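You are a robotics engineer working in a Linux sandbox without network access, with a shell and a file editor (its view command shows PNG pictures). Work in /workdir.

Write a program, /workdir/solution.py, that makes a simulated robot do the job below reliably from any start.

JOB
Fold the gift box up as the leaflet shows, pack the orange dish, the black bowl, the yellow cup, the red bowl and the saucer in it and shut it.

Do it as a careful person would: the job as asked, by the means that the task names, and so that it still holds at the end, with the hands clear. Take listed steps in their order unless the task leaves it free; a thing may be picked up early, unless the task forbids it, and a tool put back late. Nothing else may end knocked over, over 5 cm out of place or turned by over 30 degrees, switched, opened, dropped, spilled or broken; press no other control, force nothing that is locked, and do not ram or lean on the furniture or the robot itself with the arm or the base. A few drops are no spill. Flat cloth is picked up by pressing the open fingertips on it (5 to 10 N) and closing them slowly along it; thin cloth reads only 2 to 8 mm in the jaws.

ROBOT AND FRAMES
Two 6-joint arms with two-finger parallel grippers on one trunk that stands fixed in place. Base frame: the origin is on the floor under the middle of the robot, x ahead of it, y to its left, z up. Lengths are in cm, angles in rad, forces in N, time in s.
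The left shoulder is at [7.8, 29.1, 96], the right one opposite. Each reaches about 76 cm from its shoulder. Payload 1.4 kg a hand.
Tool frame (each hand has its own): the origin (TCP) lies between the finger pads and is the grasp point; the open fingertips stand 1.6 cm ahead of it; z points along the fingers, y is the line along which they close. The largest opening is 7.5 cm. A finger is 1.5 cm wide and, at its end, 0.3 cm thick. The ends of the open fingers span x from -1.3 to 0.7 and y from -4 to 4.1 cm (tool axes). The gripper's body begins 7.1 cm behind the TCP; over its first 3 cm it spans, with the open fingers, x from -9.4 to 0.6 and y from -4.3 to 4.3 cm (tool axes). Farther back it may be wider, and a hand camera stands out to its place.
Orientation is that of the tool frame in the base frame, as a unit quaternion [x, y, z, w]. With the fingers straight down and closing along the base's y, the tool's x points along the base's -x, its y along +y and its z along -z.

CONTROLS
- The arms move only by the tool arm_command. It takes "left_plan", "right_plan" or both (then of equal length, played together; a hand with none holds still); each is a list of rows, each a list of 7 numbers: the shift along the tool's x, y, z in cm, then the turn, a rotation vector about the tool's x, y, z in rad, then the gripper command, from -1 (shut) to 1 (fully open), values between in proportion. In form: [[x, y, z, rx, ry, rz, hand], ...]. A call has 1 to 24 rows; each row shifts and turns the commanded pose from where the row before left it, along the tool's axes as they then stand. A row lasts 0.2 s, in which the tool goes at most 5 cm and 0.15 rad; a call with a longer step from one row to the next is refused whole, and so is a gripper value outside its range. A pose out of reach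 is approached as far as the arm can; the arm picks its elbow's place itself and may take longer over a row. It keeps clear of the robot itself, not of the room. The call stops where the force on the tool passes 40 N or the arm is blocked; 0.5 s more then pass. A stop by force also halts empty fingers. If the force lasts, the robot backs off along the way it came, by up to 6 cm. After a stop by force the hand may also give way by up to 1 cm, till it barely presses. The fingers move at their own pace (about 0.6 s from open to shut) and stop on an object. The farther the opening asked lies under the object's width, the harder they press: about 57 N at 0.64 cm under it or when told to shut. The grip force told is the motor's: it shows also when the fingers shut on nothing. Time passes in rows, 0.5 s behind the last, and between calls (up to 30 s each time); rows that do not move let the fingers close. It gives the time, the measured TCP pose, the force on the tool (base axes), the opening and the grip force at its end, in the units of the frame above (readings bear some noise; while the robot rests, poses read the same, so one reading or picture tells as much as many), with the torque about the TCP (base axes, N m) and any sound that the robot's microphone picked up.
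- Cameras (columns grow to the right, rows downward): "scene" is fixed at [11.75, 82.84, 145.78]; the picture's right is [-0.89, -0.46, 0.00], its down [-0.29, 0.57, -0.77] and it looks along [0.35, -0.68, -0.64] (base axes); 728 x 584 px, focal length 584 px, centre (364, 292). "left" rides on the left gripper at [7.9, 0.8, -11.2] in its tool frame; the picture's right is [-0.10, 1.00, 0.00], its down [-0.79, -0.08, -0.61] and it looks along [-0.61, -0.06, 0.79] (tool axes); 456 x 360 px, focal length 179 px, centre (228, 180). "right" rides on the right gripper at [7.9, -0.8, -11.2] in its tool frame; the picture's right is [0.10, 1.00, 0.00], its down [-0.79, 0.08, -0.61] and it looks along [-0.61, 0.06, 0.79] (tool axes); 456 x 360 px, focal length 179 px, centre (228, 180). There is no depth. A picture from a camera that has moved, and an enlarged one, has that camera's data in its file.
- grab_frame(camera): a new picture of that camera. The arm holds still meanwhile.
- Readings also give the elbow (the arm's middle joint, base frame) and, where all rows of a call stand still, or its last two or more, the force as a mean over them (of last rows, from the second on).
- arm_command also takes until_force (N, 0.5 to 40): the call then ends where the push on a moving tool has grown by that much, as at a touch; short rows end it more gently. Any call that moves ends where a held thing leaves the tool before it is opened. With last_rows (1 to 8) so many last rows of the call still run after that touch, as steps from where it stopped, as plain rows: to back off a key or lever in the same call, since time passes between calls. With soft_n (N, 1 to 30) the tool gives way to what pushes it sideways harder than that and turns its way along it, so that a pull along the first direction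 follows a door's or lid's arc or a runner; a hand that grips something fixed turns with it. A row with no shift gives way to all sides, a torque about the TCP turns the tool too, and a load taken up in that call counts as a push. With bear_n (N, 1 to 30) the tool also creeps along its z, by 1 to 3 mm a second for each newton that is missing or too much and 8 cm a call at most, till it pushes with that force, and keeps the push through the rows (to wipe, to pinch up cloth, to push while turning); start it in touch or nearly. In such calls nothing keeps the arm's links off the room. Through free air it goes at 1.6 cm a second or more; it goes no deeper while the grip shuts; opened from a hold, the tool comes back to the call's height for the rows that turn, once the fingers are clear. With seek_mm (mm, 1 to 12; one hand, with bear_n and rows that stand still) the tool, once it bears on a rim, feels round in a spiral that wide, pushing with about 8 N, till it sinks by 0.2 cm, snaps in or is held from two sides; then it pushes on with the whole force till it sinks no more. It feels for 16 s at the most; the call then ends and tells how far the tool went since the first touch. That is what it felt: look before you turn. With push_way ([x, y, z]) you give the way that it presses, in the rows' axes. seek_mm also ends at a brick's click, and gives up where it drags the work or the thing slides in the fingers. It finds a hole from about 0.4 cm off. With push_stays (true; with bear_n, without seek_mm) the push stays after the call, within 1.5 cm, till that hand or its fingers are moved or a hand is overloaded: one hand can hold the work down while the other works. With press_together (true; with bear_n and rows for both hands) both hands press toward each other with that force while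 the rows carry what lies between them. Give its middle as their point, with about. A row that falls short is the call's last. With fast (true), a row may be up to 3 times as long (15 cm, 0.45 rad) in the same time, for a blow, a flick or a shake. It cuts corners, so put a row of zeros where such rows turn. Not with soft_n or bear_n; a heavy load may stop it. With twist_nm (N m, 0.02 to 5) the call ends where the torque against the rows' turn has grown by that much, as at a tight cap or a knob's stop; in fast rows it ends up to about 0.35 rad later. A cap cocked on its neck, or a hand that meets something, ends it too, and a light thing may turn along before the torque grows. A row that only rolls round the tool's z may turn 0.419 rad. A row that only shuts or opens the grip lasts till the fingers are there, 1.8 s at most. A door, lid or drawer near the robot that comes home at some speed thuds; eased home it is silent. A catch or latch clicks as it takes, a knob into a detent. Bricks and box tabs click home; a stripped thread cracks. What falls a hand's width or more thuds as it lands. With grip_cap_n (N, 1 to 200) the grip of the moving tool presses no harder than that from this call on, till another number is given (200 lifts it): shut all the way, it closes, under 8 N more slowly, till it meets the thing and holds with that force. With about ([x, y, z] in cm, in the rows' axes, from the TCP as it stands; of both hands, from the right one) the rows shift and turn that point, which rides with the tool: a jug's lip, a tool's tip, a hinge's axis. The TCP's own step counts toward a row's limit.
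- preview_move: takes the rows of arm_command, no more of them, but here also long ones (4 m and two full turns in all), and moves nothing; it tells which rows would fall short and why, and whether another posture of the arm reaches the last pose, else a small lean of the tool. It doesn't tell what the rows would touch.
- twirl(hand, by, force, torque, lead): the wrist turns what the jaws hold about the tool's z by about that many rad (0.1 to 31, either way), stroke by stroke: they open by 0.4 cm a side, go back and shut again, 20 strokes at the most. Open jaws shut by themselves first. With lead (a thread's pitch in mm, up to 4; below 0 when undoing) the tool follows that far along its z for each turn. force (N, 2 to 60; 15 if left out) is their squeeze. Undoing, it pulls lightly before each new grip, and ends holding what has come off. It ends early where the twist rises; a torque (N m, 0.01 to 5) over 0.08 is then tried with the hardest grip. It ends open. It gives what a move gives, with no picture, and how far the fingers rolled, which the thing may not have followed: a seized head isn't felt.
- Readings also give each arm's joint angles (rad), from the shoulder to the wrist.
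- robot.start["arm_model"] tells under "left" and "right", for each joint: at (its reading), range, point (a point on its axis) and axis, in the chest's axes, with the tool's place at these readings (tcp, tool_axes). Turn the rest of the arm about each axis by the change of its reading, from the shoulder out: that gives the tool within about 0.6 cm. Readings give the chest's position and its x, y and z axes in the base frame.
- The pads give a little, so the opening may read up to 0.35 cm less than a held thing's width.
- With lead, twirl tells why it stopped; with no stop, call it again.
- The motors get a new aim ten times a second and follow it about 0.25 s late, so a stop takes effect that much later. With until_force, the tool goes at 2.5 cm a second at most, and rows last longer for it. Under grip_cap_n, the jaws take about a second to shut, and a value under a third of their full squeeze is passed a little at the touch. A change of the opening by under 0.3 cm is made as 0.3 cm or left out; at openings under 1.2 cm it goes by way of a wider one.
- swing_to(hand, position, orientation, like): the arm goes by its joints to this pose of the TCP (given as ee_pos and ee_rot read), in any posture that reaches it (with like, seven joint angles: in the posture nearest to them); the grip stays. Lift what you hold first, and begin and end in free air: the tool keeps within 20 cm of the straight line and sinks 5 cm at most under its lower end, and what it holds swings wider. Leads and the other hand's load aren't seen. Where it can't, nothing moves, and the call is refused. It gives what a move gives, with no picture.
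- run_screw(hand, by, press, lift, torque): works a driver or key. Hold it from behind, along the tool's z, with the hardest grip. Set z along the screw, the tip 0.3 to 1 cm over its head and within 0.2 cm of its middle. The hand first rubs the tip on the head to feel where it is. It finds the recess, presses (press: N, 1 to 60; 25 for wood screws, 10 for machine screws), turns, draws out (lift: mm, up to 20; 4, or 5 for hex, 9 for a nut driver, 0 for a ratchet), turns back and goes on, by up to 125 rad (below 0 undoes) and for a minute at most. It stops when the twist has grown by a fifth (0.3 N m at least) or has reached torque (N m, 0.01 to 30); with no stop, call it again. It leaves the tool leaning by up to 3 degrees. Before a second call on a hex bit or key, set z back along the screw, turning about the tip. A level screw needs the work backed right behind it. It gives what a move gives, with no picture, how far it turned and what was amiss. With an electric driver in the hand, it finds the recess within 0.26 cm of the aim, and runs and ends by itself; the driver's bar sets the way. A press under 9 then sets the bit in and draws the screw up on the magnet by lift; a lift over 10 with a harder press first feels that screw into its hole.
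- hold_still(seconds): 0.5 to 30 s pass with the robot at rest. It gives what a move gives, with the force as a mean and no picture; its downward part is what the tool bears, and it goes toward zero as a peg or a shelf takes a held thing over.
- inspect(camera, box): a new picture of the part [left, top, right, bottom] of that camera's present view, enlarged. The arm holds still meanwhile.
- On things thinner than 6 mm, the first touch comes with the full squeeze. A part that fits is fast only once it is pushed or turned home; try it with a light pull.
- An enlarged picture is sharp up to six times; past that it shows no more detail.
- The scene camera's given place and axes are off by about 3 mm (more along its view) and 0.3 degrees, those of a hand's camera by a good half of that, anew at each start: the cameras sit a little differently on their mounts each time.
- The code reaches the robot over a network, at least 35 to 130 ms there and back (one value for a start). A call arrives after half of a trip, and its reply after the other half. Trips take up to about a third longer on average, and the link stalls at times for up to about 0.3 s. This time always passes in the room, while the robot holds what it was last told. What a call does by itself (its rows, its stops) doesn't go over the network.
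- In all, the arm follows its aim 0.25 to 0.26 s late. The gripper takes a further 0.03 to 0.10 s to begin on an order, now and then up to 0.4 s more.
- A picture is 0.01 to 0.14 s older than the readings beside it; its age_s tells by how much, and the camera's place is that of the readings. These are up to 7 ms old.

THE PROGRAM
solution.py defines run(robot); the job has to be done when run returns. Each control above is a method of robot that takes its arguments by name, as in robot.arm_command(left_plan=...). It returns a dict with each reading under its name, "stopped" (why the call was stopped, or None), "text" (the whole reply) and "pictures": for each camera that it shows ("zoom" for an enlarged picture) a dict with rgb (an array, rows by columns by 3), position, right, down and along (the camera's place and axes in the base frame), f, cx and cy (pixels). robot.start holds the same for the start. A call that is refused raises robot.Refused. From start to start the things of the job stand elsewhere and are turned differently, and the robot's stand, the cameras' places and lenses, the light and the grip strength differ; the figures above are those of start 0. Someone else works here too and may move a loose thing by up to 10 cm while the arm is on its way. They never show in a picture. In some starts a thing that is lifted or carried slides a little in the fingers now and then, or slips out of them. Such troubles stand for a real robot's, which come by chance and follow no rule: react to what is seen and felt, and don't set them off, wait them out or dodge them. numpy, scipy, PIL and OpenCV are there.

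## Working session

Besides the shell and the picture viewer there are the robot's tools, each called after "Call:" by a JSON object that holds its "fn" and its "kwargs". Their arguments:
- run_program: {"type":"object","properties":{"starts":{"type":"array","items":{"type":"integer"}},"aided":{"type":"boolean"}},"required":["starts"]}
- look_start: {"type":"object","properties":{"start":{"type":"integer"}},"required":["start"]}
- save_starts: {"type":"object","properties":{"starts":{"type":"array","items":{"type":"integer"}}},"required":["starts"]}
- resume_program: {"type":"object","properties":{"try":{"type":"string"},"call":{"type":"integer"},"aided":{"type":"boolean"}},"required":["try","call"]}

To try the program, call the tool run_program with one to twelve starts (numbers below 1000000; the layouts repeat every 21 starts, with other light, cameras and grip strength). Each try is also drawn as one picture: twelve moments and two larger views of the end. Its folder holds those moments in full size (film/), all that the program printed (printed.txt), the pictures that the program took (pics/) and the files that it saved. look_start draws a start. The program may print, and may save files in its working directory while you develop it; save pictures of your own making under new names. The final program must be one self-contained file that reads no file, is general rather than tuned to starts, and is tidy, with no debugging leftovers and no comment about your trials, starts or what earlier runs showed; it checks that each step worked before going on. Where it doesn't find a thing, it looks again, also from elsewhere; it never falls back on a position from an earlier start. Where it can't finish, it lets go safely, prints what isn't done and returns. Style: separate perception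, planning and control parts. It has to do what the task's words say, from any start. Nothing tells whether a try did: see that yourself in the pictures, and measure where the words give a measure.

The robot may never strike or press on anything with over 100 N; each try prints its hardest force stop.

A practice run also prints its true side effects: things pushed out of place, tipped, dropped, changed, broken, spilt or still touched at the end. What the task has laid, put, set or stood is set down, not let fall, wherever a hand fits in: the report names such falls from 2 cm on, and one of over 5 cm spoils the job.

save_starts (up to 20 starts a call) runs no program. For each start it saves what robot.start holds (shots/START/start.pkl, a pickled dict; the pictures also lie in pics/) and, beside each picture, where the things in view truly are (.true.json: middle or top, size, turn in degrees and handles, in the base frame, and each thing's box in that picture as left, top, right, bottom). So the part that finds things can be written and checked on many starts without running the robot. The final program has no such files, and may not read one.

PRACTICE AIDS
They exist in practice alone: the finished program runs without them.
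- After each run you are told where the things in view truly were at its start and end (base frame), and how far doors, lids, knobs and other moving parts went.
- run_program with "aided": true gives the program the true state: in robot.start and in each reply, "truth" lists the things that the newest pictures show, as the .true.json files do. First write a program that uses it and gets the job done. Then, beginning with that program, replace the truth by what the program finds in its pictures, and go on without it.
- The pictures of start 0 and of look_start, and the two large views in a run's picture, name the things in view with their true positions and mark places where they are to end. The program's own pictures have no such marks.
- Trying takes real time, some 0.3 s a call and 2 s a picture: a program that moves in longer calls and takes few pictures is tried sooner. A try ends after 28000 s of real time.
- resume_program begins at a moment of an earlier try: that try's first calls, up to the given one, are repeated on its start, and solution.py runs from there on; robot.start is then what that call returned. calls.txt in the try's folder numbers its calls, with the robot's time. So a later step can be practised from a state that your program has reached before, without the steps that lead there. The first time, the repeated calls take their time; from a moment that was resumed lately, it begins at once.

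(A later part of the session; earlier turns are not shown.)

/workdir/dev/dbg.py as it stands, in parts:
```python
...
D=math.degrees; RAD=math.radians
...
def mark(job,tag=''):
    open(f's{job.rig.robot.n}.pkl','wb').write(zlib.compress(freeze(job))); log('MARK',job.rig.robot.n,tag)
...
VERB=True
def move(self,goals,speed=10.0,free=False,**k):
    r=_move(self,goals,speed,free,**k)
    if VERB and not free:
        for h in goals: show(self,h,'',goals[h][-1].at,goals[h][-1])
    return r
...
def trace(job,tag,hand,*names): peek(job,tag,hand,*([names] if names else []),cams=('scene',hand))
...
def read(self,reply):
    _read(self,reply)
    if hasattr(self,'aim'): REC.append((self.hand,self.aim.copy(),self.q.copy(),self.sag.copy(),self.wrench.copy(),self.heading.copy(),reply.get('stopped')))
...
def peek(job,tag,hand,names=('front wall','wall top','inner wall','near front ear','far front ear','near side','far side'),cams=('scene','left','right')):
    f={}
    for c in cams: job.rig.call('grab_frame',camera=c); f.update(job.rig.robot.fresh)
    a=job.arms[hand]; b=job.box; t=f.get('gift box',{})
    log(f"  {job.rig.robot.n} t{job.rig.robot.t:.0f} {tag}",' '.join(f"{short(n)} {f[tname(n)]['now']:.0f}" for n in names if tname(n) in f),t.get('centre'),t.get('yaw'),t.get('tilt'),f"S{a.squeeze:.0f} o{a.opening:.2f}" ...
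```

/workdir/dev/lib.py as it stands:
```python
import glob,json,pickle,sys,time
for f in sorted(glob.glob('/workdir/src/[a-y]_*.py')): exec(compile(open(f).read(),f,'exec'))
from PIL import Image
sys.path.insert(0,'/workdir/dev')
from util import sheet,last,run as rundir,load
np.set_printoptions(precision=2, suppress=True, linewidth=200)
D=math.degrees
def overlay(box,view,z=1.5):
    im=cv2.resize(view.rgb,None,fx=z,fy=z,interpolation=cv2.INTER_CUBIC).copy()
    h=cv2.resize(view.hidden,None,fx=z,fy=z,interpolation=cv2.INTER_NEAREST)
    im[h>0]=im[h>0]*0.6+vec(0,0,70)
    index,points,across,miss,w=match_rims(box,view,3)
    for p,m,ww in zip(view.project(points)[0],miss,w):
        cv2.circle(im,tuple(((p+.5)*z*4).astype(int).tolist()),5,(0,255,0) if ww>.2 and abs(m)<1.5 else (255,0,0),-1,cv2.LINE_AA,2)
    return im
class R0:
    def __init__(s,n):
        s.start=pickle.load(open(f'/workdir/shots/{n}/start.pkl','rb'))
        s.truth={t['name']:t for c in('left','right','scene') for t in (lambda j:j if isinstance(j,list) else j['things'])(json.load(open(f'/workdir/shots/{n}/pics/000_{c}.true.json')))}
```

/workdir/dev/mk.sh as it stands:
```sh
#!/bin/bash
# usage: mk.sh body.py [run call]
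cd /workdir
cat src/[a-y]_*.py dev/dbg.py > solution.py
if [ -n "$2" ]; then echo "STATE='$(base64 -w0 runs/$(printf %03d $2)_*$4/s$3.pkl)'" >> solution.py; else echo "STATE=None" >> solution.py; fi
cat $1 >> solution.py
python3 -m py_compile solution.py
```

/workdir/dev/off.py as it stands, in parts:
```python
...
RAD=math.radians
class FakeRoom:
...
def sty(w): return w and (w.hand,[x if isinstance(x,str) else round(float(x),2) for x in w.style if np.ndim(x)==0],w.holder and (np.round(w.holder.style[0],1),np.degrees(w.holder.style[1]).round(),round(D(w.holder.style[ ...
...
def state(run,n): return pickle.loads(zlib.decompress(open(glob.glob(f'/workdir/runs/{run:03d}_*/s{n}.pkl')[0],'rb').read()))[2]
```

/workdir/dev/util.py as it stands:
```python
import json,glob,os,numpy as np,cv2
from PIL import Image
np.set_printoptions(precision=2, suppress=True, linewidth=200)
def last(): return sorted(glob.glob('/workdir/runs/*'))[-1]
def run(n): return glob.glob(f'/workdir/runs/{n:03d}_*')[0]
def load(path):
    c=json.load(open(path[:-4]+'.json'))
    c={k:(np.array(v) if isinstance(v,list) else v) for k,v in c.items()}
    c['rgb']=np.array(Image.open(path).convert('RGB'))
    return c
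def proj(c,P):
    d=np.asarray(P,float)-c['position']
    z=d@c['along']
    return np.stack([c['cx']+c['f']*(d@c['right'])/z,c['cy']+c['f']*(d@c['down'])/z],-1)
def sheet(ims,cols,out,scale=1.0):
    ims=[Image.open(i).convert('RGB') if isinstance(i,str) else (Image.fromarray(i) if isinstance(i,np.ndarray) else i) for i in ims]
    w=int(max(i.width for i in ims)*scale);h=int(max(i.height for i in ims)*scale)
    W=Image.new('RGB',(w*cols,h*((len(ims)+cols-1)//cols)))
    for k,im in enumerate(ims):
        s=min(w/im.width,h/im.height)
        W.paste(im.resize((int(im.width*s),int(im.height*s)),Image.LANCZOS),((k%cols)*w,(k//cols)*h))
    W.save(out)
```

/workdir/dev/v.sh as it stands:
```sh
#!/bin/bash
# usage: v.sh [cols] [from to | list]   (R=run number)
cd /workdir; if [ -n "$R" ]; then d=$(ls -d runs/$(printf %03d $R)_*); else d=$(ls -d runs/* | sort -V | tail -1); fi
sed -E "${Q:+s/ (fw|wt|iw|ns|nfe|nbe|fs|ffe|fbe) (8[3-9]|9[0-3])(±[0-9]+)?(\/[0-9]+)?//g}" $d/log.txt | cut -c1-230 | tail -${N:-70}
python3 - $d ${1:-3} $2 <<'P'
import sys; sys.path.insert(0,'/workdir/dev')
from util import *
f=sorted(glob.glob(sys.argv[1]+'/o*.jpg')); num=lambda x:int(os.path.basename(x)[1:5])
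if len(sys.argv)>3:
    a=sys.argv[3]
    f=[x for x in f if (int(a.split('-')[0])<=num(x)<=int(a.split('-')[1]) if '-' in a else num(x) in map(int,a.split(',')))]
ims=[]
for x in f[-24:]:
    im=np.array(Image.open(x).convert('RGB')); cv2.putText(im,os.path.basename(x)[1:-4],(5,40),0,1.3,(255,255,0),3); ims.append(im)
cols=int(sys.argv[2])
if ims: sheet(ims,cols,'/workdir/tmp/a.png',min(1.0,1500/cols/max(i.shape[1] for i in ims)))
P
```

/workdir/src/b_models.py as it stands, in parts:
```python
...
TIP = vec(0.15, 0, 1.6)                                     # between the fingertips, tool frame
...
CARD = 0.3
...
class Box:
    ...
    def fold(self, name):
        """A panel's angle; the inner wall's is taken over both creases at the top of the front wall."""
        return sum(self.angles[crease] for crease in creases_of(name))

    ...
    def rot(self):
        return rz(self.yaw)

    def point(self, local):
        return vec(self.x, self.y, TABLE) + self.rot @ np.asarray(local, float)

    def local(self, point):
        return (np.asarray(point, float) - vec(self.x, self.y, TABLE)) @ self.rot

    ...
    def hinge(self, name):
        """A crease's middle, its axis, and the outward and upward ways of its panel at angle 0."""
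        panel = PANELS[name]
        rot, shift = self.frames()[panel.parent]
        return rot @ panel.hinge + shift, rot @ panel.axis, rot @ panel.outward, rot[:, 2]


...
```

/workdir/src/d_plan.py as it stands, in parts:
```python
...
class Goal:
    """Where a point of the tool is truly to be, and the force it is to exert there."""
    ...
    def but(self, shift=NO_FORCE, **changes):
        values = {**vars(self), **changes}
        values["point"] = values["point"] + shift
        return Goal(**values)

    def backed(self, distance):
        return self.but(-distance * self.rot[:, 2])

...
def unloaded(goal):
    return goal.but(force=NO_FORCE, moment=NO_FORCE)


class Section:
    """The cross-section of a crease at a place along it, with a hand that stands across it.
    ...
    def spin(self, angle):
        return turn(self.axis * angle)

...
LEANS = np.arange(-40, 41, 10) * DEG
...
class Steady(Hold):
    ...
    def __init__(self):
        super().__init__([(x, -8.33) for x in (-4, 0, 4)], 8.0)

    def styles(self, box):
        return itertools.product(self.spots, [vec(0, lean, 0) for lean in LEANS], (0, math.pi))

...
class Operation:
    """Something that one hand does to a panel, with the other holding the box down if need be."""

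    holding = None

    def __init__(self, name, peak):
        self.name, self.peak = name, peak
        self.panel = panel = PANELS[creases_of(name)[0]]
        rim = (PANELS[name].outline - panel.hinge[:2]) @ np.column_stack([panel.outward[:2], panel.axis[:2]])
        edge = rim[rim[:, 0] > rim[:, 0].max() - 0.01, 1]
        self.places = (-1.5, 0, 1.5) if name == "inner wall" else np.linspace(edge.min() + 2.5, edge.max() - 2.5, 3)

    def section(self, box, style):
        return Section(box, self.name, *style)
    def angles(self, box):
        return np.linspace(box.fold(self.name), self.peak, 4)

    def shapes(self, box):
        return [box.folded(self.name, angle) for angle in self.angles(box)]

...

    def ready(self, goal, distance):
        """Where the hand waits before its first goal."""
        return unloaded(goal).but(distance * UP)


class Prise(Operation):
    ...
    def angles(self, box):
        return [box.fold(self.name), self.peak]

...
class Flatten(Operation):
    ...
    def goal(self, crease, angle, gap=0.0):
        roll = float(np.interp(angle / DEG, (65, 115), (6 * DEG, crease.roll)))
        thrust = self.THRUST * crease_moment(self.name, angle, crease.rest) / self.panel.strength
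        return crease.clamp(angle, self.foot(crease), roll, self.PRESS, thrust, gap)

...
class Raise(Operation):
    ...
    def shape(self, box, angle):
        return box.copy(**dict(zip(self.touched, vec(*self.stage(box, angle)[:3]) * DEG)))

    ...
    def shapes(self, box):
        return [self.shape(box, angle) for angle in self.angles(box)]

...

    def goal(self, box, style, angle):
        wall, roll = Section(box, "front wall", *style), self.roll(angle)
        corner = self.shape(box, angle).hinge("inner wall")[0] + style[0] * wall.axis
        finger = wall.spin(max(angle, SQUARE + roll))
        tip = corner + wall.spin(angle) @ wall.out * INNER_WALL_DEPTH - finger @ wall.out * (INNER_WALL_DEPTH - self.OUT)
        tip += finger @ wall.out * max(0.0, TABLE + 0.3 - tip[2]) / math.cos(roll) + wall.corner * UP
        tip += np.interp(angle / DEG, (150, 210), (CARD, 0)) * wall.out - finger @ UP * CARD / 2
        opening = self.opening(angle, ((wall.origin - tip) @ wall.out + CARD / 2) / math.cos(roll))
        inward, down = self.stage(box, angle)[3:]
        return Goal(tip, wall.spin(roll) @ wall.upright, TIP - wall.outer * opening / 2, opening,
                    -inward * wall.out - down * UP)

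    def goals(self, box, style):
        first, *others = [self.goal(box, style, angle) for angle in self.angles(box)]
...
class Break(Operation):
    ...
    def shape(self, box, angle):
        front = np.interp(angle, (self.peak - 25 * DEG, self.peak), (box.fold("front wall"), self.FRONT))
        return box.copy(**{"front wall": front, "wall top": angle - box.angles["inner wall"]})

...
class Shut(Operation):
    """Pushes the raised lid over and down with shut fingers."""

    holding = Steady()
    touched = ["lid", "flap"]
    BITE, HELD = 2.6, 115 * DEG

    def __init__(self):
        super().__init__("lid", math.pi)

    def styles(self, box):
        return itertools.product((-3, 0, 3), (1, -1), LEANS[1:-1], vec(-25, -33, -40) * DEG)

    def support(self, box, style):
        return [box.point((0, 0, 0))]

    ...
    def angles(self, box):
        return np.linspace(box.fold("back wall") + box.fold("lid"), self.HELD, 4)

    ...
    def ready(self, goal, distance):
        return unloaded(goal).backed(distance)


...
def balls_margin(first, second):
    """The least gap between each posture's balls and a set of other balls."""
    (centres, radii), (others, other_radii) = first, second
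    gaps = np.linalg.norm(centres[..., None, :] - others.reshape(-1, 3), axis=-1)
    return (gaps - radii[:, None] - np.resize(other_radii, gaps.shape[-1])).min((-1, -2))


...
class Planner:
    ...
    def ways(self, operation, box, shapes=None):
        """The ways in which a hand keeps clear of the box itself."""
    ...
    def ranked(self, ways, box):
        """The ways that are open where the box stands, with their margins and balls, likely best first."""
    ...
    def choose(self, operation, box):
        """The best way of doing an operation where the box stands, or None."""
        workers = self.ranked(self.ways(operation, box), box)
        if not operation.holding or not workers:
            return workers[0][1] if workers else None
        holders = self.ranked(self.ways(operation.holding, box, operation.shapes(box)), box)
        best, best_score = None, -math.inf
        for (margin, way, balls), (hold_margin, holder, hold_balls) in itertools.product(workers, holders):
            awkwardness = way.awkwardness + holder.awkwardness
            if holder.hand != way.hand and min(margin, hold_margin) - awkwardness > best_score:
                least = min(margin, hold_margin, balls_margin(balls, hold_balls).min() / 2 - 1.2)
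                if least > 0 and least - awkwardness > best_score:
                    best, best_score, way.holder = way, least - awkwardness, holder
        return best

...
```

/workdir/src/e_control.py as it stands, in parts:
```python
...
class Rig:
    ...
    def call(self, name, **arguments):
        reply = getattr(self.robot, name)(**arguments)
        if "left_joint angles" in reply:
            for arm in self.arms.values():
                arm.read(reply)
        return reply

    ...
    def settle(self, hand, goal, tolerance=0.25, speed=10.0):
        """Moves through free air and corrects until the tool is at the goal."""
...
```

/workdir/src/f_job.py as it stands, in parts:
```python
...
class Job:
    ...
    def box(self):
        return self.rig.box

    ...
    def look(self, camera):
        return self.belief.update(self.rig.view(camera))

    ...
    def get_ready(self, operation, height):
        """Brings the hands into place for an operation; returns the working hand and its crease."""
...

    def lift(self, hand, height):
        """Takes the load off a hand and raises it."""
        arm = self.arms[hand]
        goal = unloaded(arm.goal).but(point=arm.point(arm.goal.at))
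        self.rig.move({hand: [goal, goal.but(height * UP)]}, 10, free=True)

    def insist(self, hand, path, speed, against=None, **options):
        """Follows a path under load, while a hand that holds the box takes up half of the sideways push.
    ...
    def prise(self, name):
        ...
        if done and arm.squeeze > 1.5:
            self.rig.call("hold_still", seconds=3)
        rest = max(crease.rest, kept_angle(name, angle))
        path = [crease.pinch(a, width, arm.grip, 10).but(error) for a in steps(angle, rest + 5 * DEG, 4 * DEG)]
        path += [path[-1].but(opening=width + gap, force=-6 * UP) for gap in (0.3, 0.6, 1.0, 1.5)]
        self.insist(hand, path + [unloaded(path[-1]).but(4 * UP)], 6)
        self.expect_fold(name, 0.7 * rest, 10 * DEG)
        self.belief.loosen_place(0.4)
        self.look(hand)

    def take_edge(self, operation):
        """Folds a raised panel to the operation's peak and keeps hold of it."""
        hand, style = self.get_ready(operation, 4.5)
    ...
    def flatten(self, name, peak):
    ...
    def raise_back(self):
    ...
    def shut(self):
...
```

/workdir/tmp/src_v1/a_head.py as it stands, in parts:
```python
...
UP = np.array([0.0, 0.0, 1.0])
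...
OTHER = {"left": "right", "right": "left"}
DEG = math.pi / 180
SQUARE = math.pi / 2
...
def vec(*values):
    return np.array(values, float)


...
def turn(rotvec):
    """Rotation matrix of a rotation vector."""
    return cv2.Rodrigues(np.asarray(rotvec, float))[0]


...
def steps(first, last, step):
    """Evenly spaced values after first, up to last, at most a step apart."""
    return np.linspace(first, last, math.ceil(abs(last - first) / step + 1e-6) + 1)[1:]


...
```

```bash
cd /workdir && python3 - <<'P'
import re
s=open('src/d_plan.py').read()
s=s.replace("""    def ready(self, goal, distance):
        \"\"\"Where the hand waits before its first goal.\"\"\"
        return unloaded(goal).but(distance * UP)
""","""    def ready(self, goal, distance):
        \"\"\"Where the hand waits before its first goal.\"\"\"
        return unloaded(goal).but(distance * UP)
""")
s=s.replace("""    \"\"\"Something that one hand does to a panel, with the other holding the box down if need be.\"\"\"

    holding = None
""","""    \"\"\"Something that one hand does to a panel, with the other holding the box down if need be.\"\"\"

    holding = None
    held_goals = 9              # for how many of the goals the other hand stays
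""")
s=s.replace("""    BITE, HELD = 2.6, 115 * DEG
""","""    BITE, HELD = 2.6, 115 * DEG
    held_goals = 4
""")
s=s.replace("""                least = min(margin, hold_margin, balls_margin(balls, hold_balls).min() / 2 - 1.2)""","""                least = min(margin, hold_margin, balls_margin(balls, hold_balls)[:2 * operation.held_goals].min() / 2 - 1.2)""")
open('src/d_plan.py','w').write(s)
P
cat > tmp/t9.py <<'P'
exec(open('/workdir/dev/off.py').read())
j=state(52,520); b=j.box; print(b.x,b.y,D(b.yaw),{k:round(D(v)) for k,v in b.angles.items()})
pl=Planner(FakeRoom(23)); op=Shut()
w=pl.ranked(pl.ways(op,b),b); print(len(w),[(round(m,1),sty(x)) for m,x,_ in w[:6]])
h=pl.ranked(pl.ways(op.holding,b,op.shapes(b)),b); print(len(h),[(round(m,1),x.hand,x.style[0],np.degrees(x.style[1]).round(),x.style[2]) for m,x,_ in h[:6]])
print(sty(pl.choose(op,b)))
P
python3 tmp/t9.py; R=52 Q=1 dev/v.sh 4 | tail -40
```

```text
39.329054078370206 -15.289997432887994 -1.7119999336925125 {'front wall': 90, 'wall top': 90, 'inner wall': 89, 'back wall': 14, 'lid': 1, 'flap': 92, 'near side': 92, 'near front ear': 88, 'near back ear': 86, 'near wing': 89, 'far side': 89, 'far front ear': 88, 'far back ear': 84, 'far wing': 82}
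26 [(np.float64(1.5), ('left', [-3.0, -1.0, 0.0, -0.7], None)), (np.float64(1.5), ('left', [0.0, -1.0, -0.17, -0.58], None)), (np.float64(1.5), ('left', [0.0, -1.0, -0.17, -0.7], None)), (np.float64(1.5), ('left', [-3.0, -1.0, -0.17, -0.58], None)), (np.float64(1.5), ('left', [-3.0, -1.0, -0.17, -0.7], None)), (np.float64(1.5), ('left', [3.0, -1.0, -0.17, -0.7], None))]
18 [(np.float64(1.5), 'right', (-4, -8.33), array([0., 0., 0.]), 3.141592653589793), (np.float64(1.5), 'right', (0, -8.33), array([0., 0., 0.]), 3.141592653589793), (np.float64(1.5), 'right', (-4, -8.33), array([  0., -10.,   0.]), 3.141592653589793), (np.float64(1.5), 'right', (-4, -8.33), array([ 0., 10.,  0.]), 3.141592653589793), (np.float64(1.5), 'right', (0, -8.33), array([  0., -10.,   0.]), 3.141592653589793), (np.float64(1.5), 'right', (0, -8.33), array([ 0., 10.,  0.]), 3.141592653589793)]
('left', [-3.0, -1.0, 0.0, -0.7], (array([ 0. , -8.3]), array([0., 0., 0.]), 180))
 choose Flatten near wing ('right', [3.25, -1.0, -0.52, 0.49], None) 0.6s
480 t815 look sh0.95/72/2 box 39.4,-14.9,-3/39.6,-15.2,-3 flap 88/92 nw 67/70 Fw 80/83
  486 t820 landed nw 70 [39.6, -15.2, 74.2] -3.0 0 S0 o7.45 [-2.8 25.6  0.9] [-3.1 25.2  0.6] [  0.   1. -20.]
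  489 t824 closed nw 114 [39.6, -15.2, 74.2] -3.0 0 S0 o4.51 [-3.  25.3  0.8] [-3.1 25.2  0.7] [  2.   0. -18.]
  492 t826 closed nw 132 [39.6, -15.2, 74.2] -3.0 0 S0 o3.59 [-3.1 25.2  0.8] [-3.1 25.2  0.7] [  3.   0. -18.]
  495 t828 closed nw 152 [39.6, -15.2, 74.2] -3.0 0 S0 o2.53 [-3.2 25.2  0.8] [-3.1 25.2  0.7] [  3.   1. -20.]
  499 t837 free nw 89 [39.6, -15.1, 74.1] -3.0 0 S0 o6.72 [-2.  23.   5.9] [-1.8 22.7  5.8] [ 0. -0. -0.]
500 t837 look sh0.95/76/1 box 39.5,-14.9,-3/39.6,-15.1,-3 flap 88/92 nw 85/89 Fw 80/83
   CHEAT ['flap'] True
MARK 500 flat
 choose Lift back wall ('left', ['near wing', 0.0, 1.0, 0.52, 0.6], (array([-4. , -8.3]), array([0., 0., 0.]), 180)) 0.6s
502 t843 look sh0.92/144/7 box 39.6,-15.2,-3/39.6,-15.1,-3 flap 92 nw 89/89 Fw 82
506 t850 look sh0.93/169/17 box 39.5,-15.3,-3/39.3,-15.4,-3 flap 92/92 nw 89/89 Fw 82
  511 t855 gripped bw -0 lid -0 nw 89 [39.3, -15.4, 74.2] -3.0 0 S20 o0.26 [-7.9 22.3  2.5] [-7.7 22.   2.4] [ 1. -2. -3.]
  514 t859 lifted bw 44 lid 3 nw 89 [39.2, -15.5, 74.3] -2.0 1 S19 o0.26 [-8.2 15.7 12. ] [-7.7 14.4 12.1] [ 0. -4.  3.]
  518 t868 free lid -1 nw 89 [39.3, -15.5, 74.1] -2.0 0 S0 o2.41 [-8.2 22.4 12.2] [-7.8 22.4 12.3] [-0.  1.  4.]
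519 t868 look sh0.91/172/4 box 39.3,-15.3,-2/39.3,-15.5,-2 bw 14 flap 92/92 nw 89/89 Fw 82
MARK 520 back
 choose Shut lid ('left', [0.0, -1.0, 0.0, -0.79], (array([-4. , -8.3]), array([0., 0., 0.]), 180)) 0.9s
523 t876 look sh0.87/121/11 box 39.2,-15.4,-2/39.2,-15.6,-4 bw 15/15 flap 92 nw 89/89 Fw 82
527 t883 look sh0.74/124/2 box 39.2,-15.4,-2/39.0,-15.6,-3 bw 14 flap 92/72 nw 89/89 Fw 82/83
   CHEAT ['flap'] True
  532 t892 90 bw 78 lid 10 nw 89 Fw 83 flap 73 [39.0, -15.6, 74.2] -3.0 0 S0 o0.02 [-0.5 10.4 18.2] [-0.  10.5 18.5] [0. 1. 2.]
  535 t894 115 bw 90 lid 23 nw 89 Fw 83 flap 73 [39.0, -15.6, 74.2] -3.0 1 S0 o0.02 [-0.7  3.5 16.9] [ 0.   3.3 17.6] [ 0. -0.  1.]
  538 t899 alone lid 9 nw 89 Fw 83 flap 73 [39.0, -30.3, 74.2] -3.0 0 S0 o0.02 [-0.7  3.5 17. ] [ 0.   3.3 17.6] [ 0. -0.  2.]
  541 t901 135 bw 58 lid 10 nw 89 Fw 83 flap 73 [38.9, -31.1, 74.1] -2.0 0 S0 o0.02 [-0.8 -0.2 13.8] [ 0.  -0.6 15. ] [0. 1. 2.]
  544 t902 145 bw 58 lid 10 nw 89 Fw 83 flap 73 [39.0, -32.0, 74.1] -3.0 0 S0 o0.02 [-0.6 -1.7 11.9] [-0.  -2.2 13.3] [ 0. -0.  1.]
  547 t904 155 bw 51 lid 10 nw 89 Fw 83 flap 73 [38.7, -35.2, 74.1] -4.0 0 S0 o0.02 [-0.4 -2.9 10.2] [ 0.  -3.4 11.3] [ 0. -1.  0.]
  550 t905 165 bw 43 lid 8 nw 89 Fw 83 flap 73 [38.6, -38.8, 74.1] -3.0 0 S0 o0.02 [-0.4 -3.6  8.1] [ 0.  -4.3  9.1] [ 0. -1.  0.]
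  553 t907 175 bw 34 lid 7 nw 89 Fw 83 flap 73 [38.4, -41.6, 74.1] -3.0 0 S0 o0.02 [-0.5 -3.9  5.5] [ 0.  -4.8  6.8] [ 0. -1.  0.]
  556 t908 180 bw 31 lid 6 nw 89 Fw 83 flap 73 [38.4, -42.6, 74.2] -3.0 0 S0 o0.02 [-0.6 -3.8  4.2] [ 0.  -4.8  5.6] [ 1. -1.  0.]
MARK 556 down
  559 t909 press 4 bw 30 lid 6 nw 89 Fw 83 flap 73 [38.4, -42.6, 74.2] -3.0 0 S0 o0.02 [-0.5 -3.7  4.1] [ 0.  -4.8  5.6] [ 0. -1. -2.]
  562 t911 press 8 bw 28 lid 5 nw 89 Fw 83 flap 74 [38.3, -43.3, 74.1] -3.0 0 S0 o0.02 [-1.5 -1.7  0.3] [ 0.  -4.8  5.6] [-0. -1. -2.]
  566 t921 free bw 34 lid 6 nw 89 Fw 83 flap 74 [38.3, -43.3, 74.1] -3.0 0 S0 o0.02 [-0.3 -2.7 11.6] [ 0.  -2.9 12.3] [0. 1. 1.]
MARK 566 shut
```

```bash
cd /workdir && cat > tmp/e26.py <<'P'
CHEAT=True; VERB=False
_travel=Job.travel
def travel(job,hand,goal):
    _travel(job,hand,goal); peek(job,'travelled '+hand,hand,('back wall','lid','flap','near wing','far wing'),cams=('scene',))
Job.travel=travel
def main(job):
    job.shut(); mark(job,'shut')
P
dev/mk.sh tmp/e26.py 52 520
```

```text
(no output)
```

Call:
{"fn": "resume_program", "kwargs": {"try": "052_start10", "call": 520, "aided": true}}

```text
start 10: the program ran to its end; ended at 938 s after 51 calls; force stops 0; side effects: market flap is still touched; picture: runs/053_start10/film.png
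truly, at the start (base frame, cm): gift box middle [40.1, -16.2, 74.1], turned 5.0 degrees; orange dish middle [41.8, -42.2, 74.9], turned -41.0 degrees; gift box inside top [40.1, -16.0, 74.3], turned 5.0 degrees; black bowl middle [30.1, -39.9, 75.0], turned -173.0 degrees; yellow cup middle [54.6, -53.0, 75.1], turned 9.0 degrees; red bowl middle [59.4, 13.5, 75.0], turned -95.0 degrees; saucer middle [48.7, 35.3, 74.8], turned -85.0 degrees; gift box lid flap middle [37.4, 15.9, 74.1], turned to 0.0 degrees (shut 90.0, open 0.0); gift box left front ear middle [30.4, -28.3, 74.1], turned to -0.0 degrees (shut 90.0, open 0.0); gift box left lid wing middle [28.6, 5.2, 74.1], turned to 0.0 degrees (shut 90.0, open 0.0); gift box lid middle [38.3, 5.7, 74.1], turned to 0.0 degrees (shut 90.0, open 0.0); gift box inner wall middle [41.5, -33.1, 74.1], turned to -0.0 degrees (shut 90.0, open 0.0); gift box right lid wing middle [47.9, 6.8, 74.1], turned to 0.0 degrees (shut 90.0, open 0.0); gift box wall top middle [41.3, -30.3, 74.1], turned to -0.0 degrees (shut 90.0, open 0.0); gift box front wall middle [41.0, -27.4, 74.1], turned to -0.0 degrees (shut 90.0, open 0.0)
truly, at the end (base frame, cm): gift box middle [38.4, -23.8, 74.1], turned -11.0 degrees; orange dish middle [41.8, -42.2, 74.9], turned -41.0 degrees; gift box inside top [38.5, -23.7, 74.3], turned -11.0 degrees; black bowl middle [30.1, -39.9, 75.0], turned -173.0 degrees; yellow cup middle [54.6, -53.0, 75.1], turned 9.0 degrees; red bowl middle [59.4, 13.5, 75.0], turned -95.0 degrees; saucer middle [48.7, 35.3, 74.8], turned -85.0 degrees; gift box lid flap middle [38.7, -22.7, 93.3], turned to -86.5 degrees (shut 90.0, open 0.0); gift box lid middle [39.3, -19.3, 85.6], turned to 50.0 degrees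 (shut 90.0, open 0.0); gift box left lid wing middle [31.4, -19.6, 84.6], turned to 88.9 degrees (shut 90.0, open 0.0); gift box wall top middle [36.9, -32.0, 79.3], turned to 86.6 degrees (shut 90.0, open 0.0); gift box front wall middle [36.8, -32.4, 76.7], turned to 89.4 degrees (shut 90.0, open 0.0); gift box inner wall middle [36.9, -31.7, 76.8], turned to 92.6 degrees (shut 90.0, open 0.0); gift box right lid wing middle [47.1, -22.5, 84.6], turned to 73.5 degrees (shut 90.0, open 0.0); gift box left side middle [30.5, -22.3, 76.7], turned to 90.6 degrees (shut 90.0, open 0.0); gift box right side middle [46.5, -25.4, 76.7], turned to 88.9 degrees (shut 90.0, open 0.0)
truly, parts that move: gift box lid flap turns from 90 (shut) to 0 (open) degrees: 0 at the start, -90.3 to 92.1 on the way, -86.5 at the end; gift box left front ear turns from 90 (shut) to 0 (open) degrees: -0 at the start, -0 to -0 on the way, -0 at the end; gift box left lid wing turns from 90 (shut) to 0 (open) degrees: 0 at the start, 0 to 151.8 on the way, 88.9 at the end; gift box lid turns from 90 (shut) to 0 (open) degrees: 0 at the start, -4 to 54.5 on the way, 50 at the end; gift box inner wall turns from 90 (shut) to 0 (open) degrees: -0 at the start, -0 to 92.6 on the way, 92.6 at the end; gift box right lid wing turns from 90 (shut) to 0 (open) degrees: 0 at the start, 0 to 83 on the way, 73.5 at the end; gift box wall top turns from 90 (shut) to 0 (open) degrees: -0 at the start, -0 to 91 on the way, 86.6 at the end; gift box front wall turns from 90 (shut) to 0 (open) degrees: -0 at the start, -0 to 90.5 on the way, 89.4 at the end
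```

```bash
cd /workdir && Q=1 dev/v.sh 4 | tail -40
```

```text
 choose Shut lid ('left', [-3.0, -1.0, 0.0, -0.7], (array([ 0. , -8.3]), array([0., 0., 0.]), 180)) 1.0s
  522 t875 travelled left bw 11 lid -3 nw 89 [39.3, -15.4, 82.3] -4.0 0 S0 o3.01 [-14.   58.3  24.3] [-14.1  58.9  24. ] [0. 0. 0.]
  524 t877 travelled right bw 15 lid -2 Fw 83 [39.2, -15.6, 74.1] -4.0 0 S0 o2.58 [ 0.1 -8.3  8.3] [-0.  -8.3  8.4] [0. 0. 0.]
525 t877 look sh0.80/82/13 box 39.3,-15.5,-2/39.2,-15.6,-4 bw 15/15 flap 92 nw 89 Fw 82/83
  530 t884 travelled left lid -2 flap 73 nw 89 Fw 83 [39.2, -15.8, 74.1] -3.0 0 S0 o5.61 [-2.9 29.5  8.1] [-3.  29.   8.6] [ 0. -0.  0.]
531 t884 look sh0.78/170/5 box 39.3,-15.6,-2/39.2,-15.8,-3 bw 15 flap 92/73 nw 89/89 Fw 82/83
   CHEAT ['flap'] True
  536 t892 90 lid -4 nw 89 Fw 83 flap 69 [39.2, -15.9, 74.1] -3.0 0 S17 o5.68 [-3.3 11.  18.7] [-3.  10.3 18.7] [-0. -1.  4.]
537 STOP stopped in row 9 (left hand): the held thing left the tool; the commanded p
  540 t898 115 lid 54 nw 89 Fw 81 flap -18 [39.2, -16.0, 74.1] -3.0 0 S5 o3.37 [-3.   1.8 19.4] [-3.   3.  17.7] [ 0.  1. -6.]
  543 t902 alone lid 54 nw 89 Fw 80 flap -18 [39.2, -15.8, 74.1] -2.0 0 S4 o3.37 [-3.   2.1 19.4] [-3.   3.  17.7] [ 0.  0. -6.]
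  546 t904 135 lid 54 nw 89 Fw 79 flap -20 [39.6, -19.1, 74.1] -2.0 0 S6 o3.38 [-2.5 -1.5 19.4] [-3.  -0.9 15. ] [ 1. -4. -8.]
  549 t906 145 lid 54 nw 89 Fw 78 flap -23 [39.8, -21.2, 74.1] -3.0 0 S7 o3.40 [-2.1 -3.7 19.4] [-3.  -2.5 13.2] [  1.  -4. -10.]
  552 t908 155 lid 53 nw 89 Fw 77 flap -27 [40.1, -22.6, 74.1] -3.0 0 S8 o3.40 [-1.7 -5.6 19.4] [-3.  -3.7 11.2] [  1.  -5. -12.]
  555 t911 165 lid 52 nw 89 Fw 75 flap -32 [40.4, -23.7, 74.1] -3.0 0 S10 o3.43 [-1.3 -7.5 19.2] [-3.  -4.5  8.9] [  1.  -5. -13.]
  558 t914 175 lid 52 nw 89 Fw 74 flap -36 [40.6, -24.4, 74.1] -3.0 0 S10 o3.47 [-1.  -8.8 19.1] [-3.  -5.   6.6] [  2.  -6. -15.]
559 STOP stopped in row 12 (left hand): the arm was blocked (hand on something outsi
  561 t918 180 lid 48 nw 89 Fw 74 flap -42 [40.7, -25.8, 74.1] -5.0 0 S1 o3.30 [ -0.9 -10.5  20.2] [ -0.9 -10.5  20.2] [ 0. -0. -0.]
MARK 561 down
562 STOP stopped in row 17 (left hand): the arm was blocked (hand on something outsi
  564 t923 press 4 lid 48 nw 89 Fw 73 flap -81 [40.6, -26.4, 74.1] -5.0 0 S0 o3.30 [-0.9 -9.9 17.8] [-0.9 -9.9 17.8] [ 0. -0. -0.]
565 STOP stopped in row 15 (left hand): the arm was blocked (hand on something outsi
  567 t927 press 8 lid 49 nw 89 Fw 73 flap -90 [40.5, -26.8, 74.1] -6.0 0 S1 o3.30 [ -1.1 -10.   17.2] [ -1.1 -10.   17.2] [ 0. -0. -0.]
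  571 t938 free lid 50 nw 89 Fw 74 flap -86 [38.4, -23.8, 74.1] -11.0 0 S2 o3.32 [-3.  -5.6 16.3] [-3.  -3.1 12.2] [ 1.  2. -4.]
MARK 571 shut
```

View /workdir/runs/053_start10/film.png

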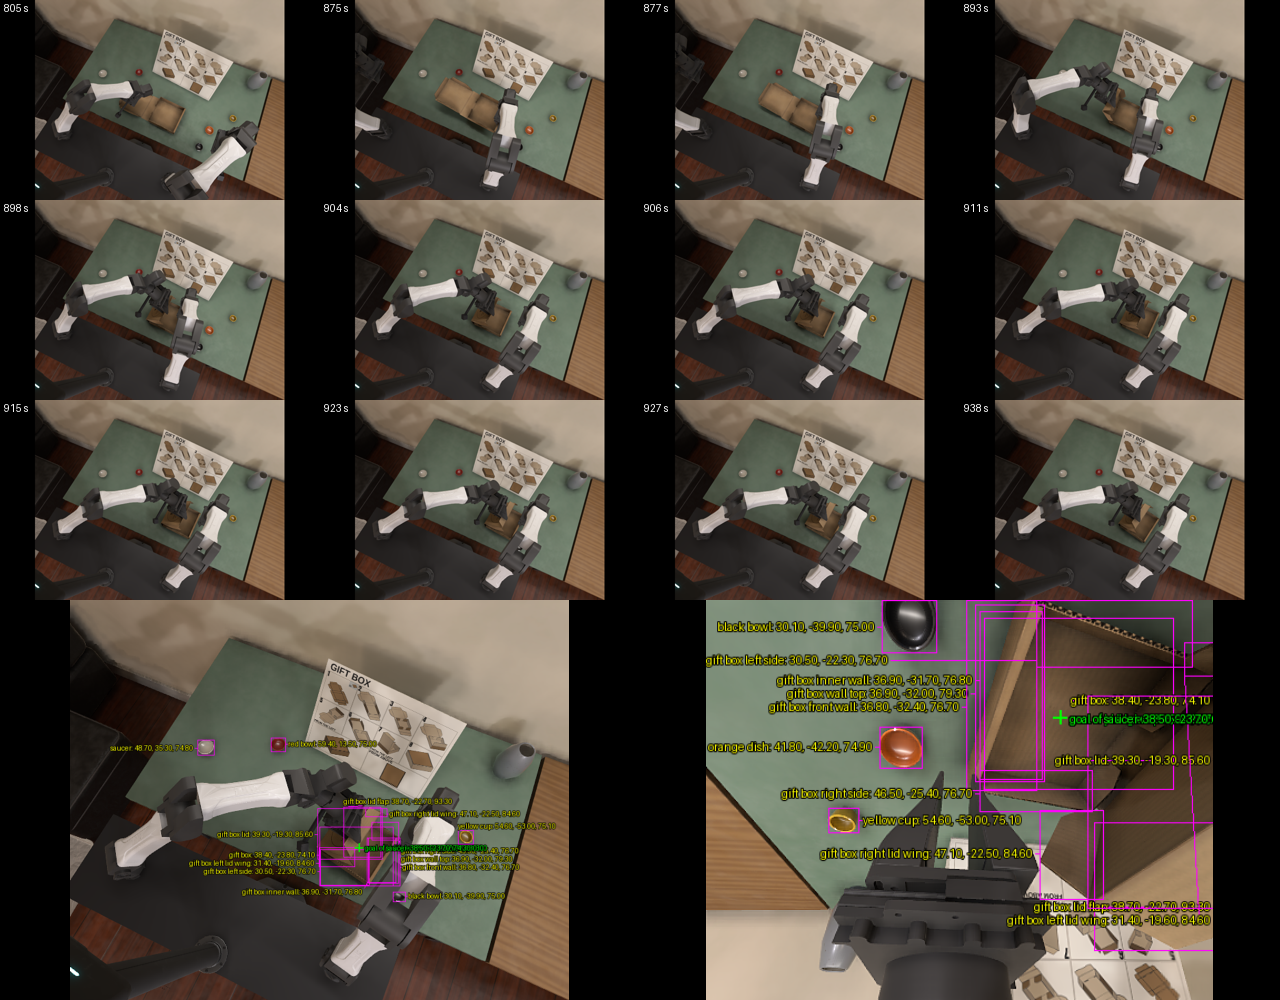

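```bash
cd /workdir && python3 - <<'P'
s=open('src/d_plan.py').read()
a=s.index('    def goal(self, box, style, angle):\n        """One finger behind the lid')
b=s.index('    def ready(self, goal, distance):\n        return unloaded(goal).backed(distance)')
s=s[:a]+'''    def goal(self, box, style, angle):
        """The fingers' side against the lid's end at first, their tips on its face later."""
        wall = Section(box, "back wall", *style)
        corner = self.shape(box, angle).hinge("flap")[0] + style[0] * wall.axis
        finger = wall.spin(max(angle, SQUARE + wall.roll))
        return Goal(corner - finger @ (self.BITE * wall.out + (CARD + wall.corner) * UP), wall.spin(wall.roll) @ wall.upright,
                    TIP, 0.0, 1.5 * wall.spin(angle)[:, 2])

    def goals(self, box, style):
        first, *others = [self.goal(box, style, angle) for angle in self.angles(box)]
        return [first.but(-0.8 * first.force / 1.5)] + others + [self.goal(box, style, math.pi)]

'''+s[b:]
s=s.replace("BITE, HELD = 2.6, 115 * DEG","BITE, HELD = 3.2, 140 * DEG")
s=s.replace("vec(-25, -33, -40) * DEG)","vec(-33, -45) * DEG)")
s=s.replace("""[(x, -8.33) for x in (-4, 0, 4)], 8.0)""","""[(x, -8.33) for x in (-6, -3, 0, 3, 6)], 8.0)""")
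s=s.replace("""[vec(0, lean, 0) for lean in LEANS], (0, math.pi))""","""[vec(0, lean * DEG, 0) for lean in range(-50, 51, 10)], (0, math.pi))""")
s=s.replace("""        return np.linspace(box.fold("back wall") + box.fold("lid"), self.HELD, 4)""","""        return [box.fold("back wall") + box.fold("lid"), 70 * DEG, 110 * DEG, self.HELD]""")
open('src/d_plan.py','w').write(s)
P
python3 tmp/t9.py; python3 - <<'P'
exec(open('/workdir/dev/off.py').read())
j=state(52,520); b=j.box
pl=Planner(FakeRoom(23)); op=Shut()
for H in (120,130,135,140,145):
    op.HELD=RAD(H)
    h=pl.ranked(pl.ways(op.holding,b,op.shapes(b)),b); print(H,len(h),[(round(m,1),x.hand,x.style[0][0],np.degrees(x.style[1]).round()[1],round(x.style[2])) for m,x,_ in h[:8]]); print('   ',sty(pl.choose(op,b)))
P
```

```text
39.329054078370206 -15.289997432887994 -1.7119999336925125 {'front wall': 90, 'wall top': 90, 'inner wall': 89, 'back wall': 14, 'lid': 1, 'flap': 92, 'near side': 92, 'near front ear': 88, 'near back ear': 86, 'near wing': 89, 'far side': 89, 'far front ear': 88, 'far back ear': 84, 'far wing': 82}
23 [(np.float64(1.5), ('left', [0.0, -1.0, 0.0, -0.79], None)), (np.float64(1.5), ('left', [-3.0, -1.0, 0.0, -0.58], None)), (np.float64(1.5), ('left', [-3.0, -1.0, 0.0, -0.79], None)), (np.float64(1.5), ('left', [0.0, -1.0, -0.17, -0.79], None)), (np.float64(1.5), ('left', [-3.0, -1.0, -0.17, -0.79], None)), (np.float64(1.5), ('left', [3.0, -1.0, -0.17, -0.79], None))]
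0 []
None
120 28 [(np.float64(1.4), 'right', -3, np.float64(0.0), 3), (np.float64(1.4), 'right', 0, np.float64(0.0), 3), (np.float64(1.4), 'right', 3, np.float64(0.0), 3), (np.float64(1.3), 'right', -6, np.float64(0.0), 3), (np.float64(1.3), 'right', -3, np.float64(10.0), 3), (np.float64(1.3), 'right', 0, np.float64(10.0), 3), (np.float64(1.2), 'right', -6, np.float64(10.0), 3), (np.float64(0.9), 'right', 3, np.float64(10.0), 3)]
    ('left', [0.0, -1.0, 0.0, -0.79], (array([-3. , -8.3]), array([0., 0., 0.]), 180))
130 0 []
    None
135 0 []
    None
140 0 []
    None
145 0 []
    None
```

```bash
cd /workdir && sed -i 's/BITE, HELD = 3.2, 140 \* DEG/BITE, HELD = 3.2, 120 * DEG/; s/70 \* DEG, 110 \* DEG, self.HELD/60 * DEG, 95 * DEG, self.HELD/' src/d_plan.py && cat > tmp/e26.py <<'P'
CHEAT=True; VERB=False
def main(job):
    rig=job.rig; names=("back wall", "lid", "near wing", "far wing", "flap")
    g=job.arms['right'].goal; peek(job,'now','right',names)
    rig.move({'right':[g.but(-2*UP),g.but(-5*UP),g.but(-8*UP)]},4)
    g=job.arms['right'].goal
    rig.move({'right':[g.but(opening=o) for o in (1.2,1.6,2.0,2.6)]+[g.but(6*UP,opening=2.6)]},4); peek(job,'down','right',names); job.look('right')
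    mark(job,'set down')
    op=Shut()
    hand, style = job.get_ready(op, 5)
    box=job.box; other=OTHER[hand]
    rig.settle(hand, unloaded(op.goals(box, style)[0]), 0.4, 8)
    first, *_, held = op.angles(box)
    cuts = [first, 90 * DEG, held, *(vec(135, 145, 155, 165, 175, 180) * DEG)]
    for a, b in zip(cuts, cuts[1:]):
        job.insist(hand, [op.goal(box, style, angle) for angle in steps(a, b, 3 * DEG)], 8)
        job.trace(f"{b / DEG:.0f}", hand, *names)
        if b == held:
            mark(job,'held')
            h=unloaded(job.arms[other].goal); x=box.local(h.point)[0]; s=-np.sign(h.rot[:,1]@box.rot[:,1])
            path=[Goal(box.point((x,-8.85,3.6)),turn(box.rot[:,0]*r*DEG)@h.rot,TIP+vec(0,s*o/2,0),o,box.rot@vec(0,.8,0)) for r,o in ((0,1.3),(8,1.9),(16,2.3),(24,2.6),(32,2.9),(38,3.0))]
            rig.move({other:path},5); job.trace('rolled',other,*names)
        if abs(b-155*DEG)<.01:
            rig.move({other:[path[-1].but(box.rot@vec(0,-1,2)),path[-1].but(box.rot@vec(0,-6,6))]},6); job.trace('alone',other,*names)
    mark(job, "down")
    for press in (4, 8):
        job.insist(hand, [op.goal(box, style, math.pi).but(force=-press * UP)], 5, dwell=2)
        job.trace(f"press {press}", hand, *names)
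    rig.call("hold_still", seconds=5)
    job.insist(hand, [unloaded(op.goal(box, style, angle)) for angle in steps(math.pi, 150 * DEG, 3 * DEG)], 4)
    job.trace("free", hand, *names)
P
dev/mk.sh tmp/e26.py 52 520
```

```text
(no output)
```

Call:
{"fn": "resume_program", "kwargs": {"try": "052_start10", "call": 520, "aided": true}}

```text
start 10: the program ran to its end; ended at 933 s after 60 calls; force stops 0; side effects: market lid is still touched; picture: runs/054_start10/film.png
truly, at the start (base frame, cm): gift box middle [40.1, -16.2, 74.1], turned 5.0 degrees; orange dish middle [41.8, -42.2, 74.9], turned -41.0 degrees; gift box inside top [40.1, -16.0, 74.3], turned 5.0 degrees; black bowl middle [30.1, -39.9, 75.0], turned -173.0 degrees; yellow cup middle [54.6, -53.0, 75.1], turned 9.0 degrees; red bowl middle [59.4, 13.5, 75.0], turned -95.0 degrees; saucer middle [48.7, 35.3, 74.8], turned -85.0 degrees; gift box lid flap middle [37.4, 15.9, 74.1], turned to 0.0 degrees (shut 90.0, open 0.0); gift box left front ear middle [30.4, -28.3, 74.1], turned to -0.0 degrees (shut 90.0, open 0.0); gift box left lid wing middle [28.6, 5.2, 74.1], turned to 0.0 degrees (shut 90.0, open 0.0); gift box lid middle [38.3, 5.7, 74.1], turned to 0.0 degrees (shut 90.0, open 0.0); gift box inner wall middle [41.5, -33.1, 74.1], turned to -0.0 degrees (shut 90.0, open 0.0); gift box right lid wing middle [47.9, 6.8, 74.1], turned to 0.0 degrees (shut 90.0, open 0.0); gift box wall top middle [41.3, -30.3, 74.1], turned to -0.0 degrees (shut 90.0, open 0.0); gift box front wall middle [41.0, -27.4, 74.1], turned to -0.0 degrees (shut 90.0, open 0.0)
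truly, at the end (base frame, cm): gift box middle [39.3, -30.3, 74.1], turned -2.0 degrees; orange dish middle [41.8, -42.2, 74.9], turned -41.0 degrees; gift box inside top [39.3, -30.1, 74.3], turned -2.0 degrees; black bowl middle [29.9, -40.8, 75.0], turned -179.0 degrees; yellow cup middle [54.6, -53.0, 75.1], turned 9.0 degrees; red bowl middle [59.4, 13.5, 75.0], turned -95.0 degrees; saucer middle [48.7, 35.3, 74.8], turned -85.0 degrees; gift box lid middle [39.7, -18.6, 86.8], turned to 23.7 degrees (shut 90.0, open 0.0); gift box left lid wing middle [31.9, -20.2, 87.3], turned to 88.9 degrees (shut 90.0, open 0.0); gift box lid flap middle [39.7, -19.9, 95.5], turned to 77.9 degrees (shut 90.0, open 0.0); gift box right lid wing middle [47.8, -20.8, 87.3], turned to 77.1 degrees (shut 90.0, open 0.0); gift box back wall middle [39.7, -20.4, 76.4], turned to 61.7 degrees (shut 90.0, open 0.0); gift box left side middle [31.2, -30.0, 76.7], turned to 90.6 degrees (shut 90.0, open 0.0); gift box wall top middle [38.9, -38.7, 79.3], turned to 86.1 degrees (shut 90.0, open 0.0); gift box left back ear middle [34.3, -21.7, 76.7], turned to 88.3 degrees (shut 90.0, open 0.0); gift box inner wall middle [38.9, -38.3, 76.8], turned to 93.1 degrees (shut 90.0, open 0.0)
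truly, parts that move: gift box lid flap turns from 90 (shut) to 0 (open) degrees: 0 at the start, 0 to 92 on the way, 77.9 at the end; gift box left front ear turns from 90 (shut) to 0 (open) degrees: -0 at the start, -0 to 89.6 on the way, 89.6 at the end; gift box left lid wing turns from 90 (shut) to 0 (open) degrees: 0 at the start, 0 to 89 on the way, 88.9 at the end; gift box lid turns from 90 (shut) to 0 (open) degrees: 0 at the start, -1.2 to 40.9 on the way, 23.7 at the end; gift box inner wall turns from 90 (shut) to 0 (open) degrees: -0 at the start, -0 to 93.1 on the way, 93.1 at the end; gift box right lid wing turns from 90 (shut) to 0 (open) degrees: 0 at the start, 0 to 83 on the way, 77.1 at the end; gift box wall top turns from 90 (shut) to 0 (open) degrees: -0 at the start, -0 to 89.8 on the way, 86.1 at the end; gift box front wall turns from 90 (shut) to 0 (open) degrees: -0 at the start, -0 to 90.5 on the way, 89.4 at the end
```

```bash
cd /workdir && Q=1 dev/v.sh 4 | tail -40
```

```text
  523 t870 now lid -1 nw 89 flap 92 [39.1, -15.8, 82.1] -3.0 1 S56 o0.88 [-4.3 -8.8 11.3] [-4.1 -8.6 11.2] [0. 0. 0.]
  528 t876 down lid -1 nw 89 Fw 83 flap 92 [39.6, -15.7, 74.1] -3.0 0 S0 o2.58 [-4.  -8.6  9.1] [-4.1 -8.6  9.2] [-0. -0.  0.]
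529 t876 look sh0.87/122/19 box 39.4,-15.6,-2/39.6,-15.7,-3 bw 15 flap 92/92 nw 89/89 Fw 82/83
MARK 529 set down
 choose Shut lid ('left', [0.0, -1.0, 0.0, -0.79], (array([-3. , -8.3]), array([0., 0., 0.]), 180)) 0.9s
532 t883 look sh0.92/127/3 box 39.4,-15.6,-2/39.6,-15.7,-3 bw 15/15 flap 92 nw 89/89 Fw 82
537 t890 look sh0.80/145/12 box 39.5,-15.6,-2/39.8,-15.9,-3 bw 15 flap 93/92 nw 89/89 Fw 82/83
  543 t899 90 bw 78 lid 10 nw 89 Fw 83 flap 92 [39.8, -15.9, 74.2] -3.0 0 S0 o0.02 [-0.5 10.2 17.8] [ 0.  10.6 18.1] [0. 1. 2.]
  546 t902 120 lid 30 nw 89 Fw 83 flap 92 [39.8, -15.9, 74.2] -3.0 0 S0 o0.02 [-0.7  2.3 16. ] [-0.   2.4 16.7] [ 1. -0.  1.]
MARK 546 held
  549 t905 rolled bw 90 lid 30 nw 89 Fw 83 flap 92 [39.8, -15.7, 74.3] -3.0 1 S1 o2.92 [-3.  -8.8  3.6] [-3.1 -8.8  3.6] [ 0. -0.  1.]
  552 t907 135 bw 90 lid 40 nw 89 Fw 82 flap 92 [39.9, -15.7, 74.6] -4.0 3 S0 o0.02 [-0.6  0.  15. ] [ 0.  -0.4 14.7] [ 1. -2. -0.]
  555 t908 145 bw 91 lid 41 nw 89 Fw 81 flap 92 [40.0, -15.9, 75.6] -5.0 10 S0 o0.00 [-0.5 -2.1 15.9] [-0.  -1.9 13. ] [ 2. -4. -4.]
  558 t910 155 bw 91 lid 41 nw 89 Fw 80 flap 92 [40.1, -16.2, 76.9] -5.0 19 S0 o0.00 [-0.4 -4.5 16.9] [ 0.  -3.1 11. ] [ 2. -4. -8.]
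  561 t912 alone bw 90 lid 41 nw 89 Fw 80 flap 75 [40.4, -20.9, 74.1] -10.0 0 S0 o2.92 [ -3.2 -14.6   9.6] [ -3.1 -14.8   9.6] [ 1. -1.  3.]
  564 t914 165 bw 90 lid 41 nw 89 flap 75 [40.3, -23.2, 74.1] -9.0 0 S0 o0.02 [ 0.6 -4.8 12.2] [ 0.  -3.9  8.9] [ 1. -2. -5.]
  567 t916 175 bw 90 lid 41 nw 89 flap 76 [40.3, -23.8, 74.1] -9.0 0 S0 o0.02 [ 0.6 -5.4 12.2] [-0.  -4.4  6.7] [ 1. -5. -8.]
  570 t918 180 bw 90 lid 41 nw 89 flap 77 [40.3, -24.0, 74.1] -9.0 0 S0 o0.00 [ 0.7 -5.7 12.2] [ 0.  -4.4  5.5] [ 2. -6. -9.]
MARK 570 down
  573 t920 press 4 bw 90 lid 41 nw 89 flap 77 [40.3, -24.0, 74.1] -9.0 0 S0 o0.00 [ 0.7 -5.8 12.4] [ 0.  -4.4  5.5] [  2.  -6. -12.]
  576 t923 press 8 bw 90 lid 41 nw 89 flap 77 [40.3, -24.0, 74.1] -9.0 0 S0 o0.00 [ 0.6 -5.8 12.5] [ 0.  -4.4  5.5] [  2.  -7. -16.]
  580 t933 free bw 62 lid 24 nw 89 Fw 77 flap 78 [39.3, -30.3, 74.1] -2.0 0 S0 o0.02 [-0.9 -2.6 11.3] [ 0.  -2.5 12. ] [ 1. -0. -1.]
```

```bash
cd /workdir && python3 - <<'P'
s=open('src/f_job.py').read()
s=s.replace('''    def lift(self, hand, height):
        """Takes the load off a hand and raises it."""
        arm = self.arms[hand]
        goal = unloaded(arm.goal).but(point=arm.point(arm.goal.at))
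        self.rig.move({hand: [goal, goal.but(height * UP)]}, 10, free=True)
''','''    def lift(self, hand, height, opening=0.0):
        """Takes the load off a hand, opens it and raises it."""
        arm = self.arms[hand]
        goal = unloaded(arm.goal).but(point=arm.point(arm.goal.at))
        path = [goal] + [goal.but(opening=part * opening) for part in (0.5, 0.7, 0.85, 1, 1) if opening]
        self.rig.move({hand: path + [path[-1].but(height * UP)]}, 10, free=True)
''')
s=s.replace('''        self.look(hand)
        self.lift(OTHER[hand], 8)

    def shut''','''        self.look(hand)
        self.lift(OTHER[hand], 8, operation.holding.opening)

    def shut''')
open('src/f_job.py','w').write(s)
s=open('tmp/e26.py').read()
a=s.index("    g=job.arms['right'].goal; peek"); b=s.index("    op=Shut()")
s=s[:a]+"""    job.flatten('far wing',RAD(156)); job.flatten('flap',RAD(168)); mark(job,'flat')
    job.raise_back(); mark(job,'back')
"""+s[b:]
open('tmp/e26.py','w').write(s)
P
dev/mk.sh tmp/e26.py 52 500
```

```text
(no output)
```

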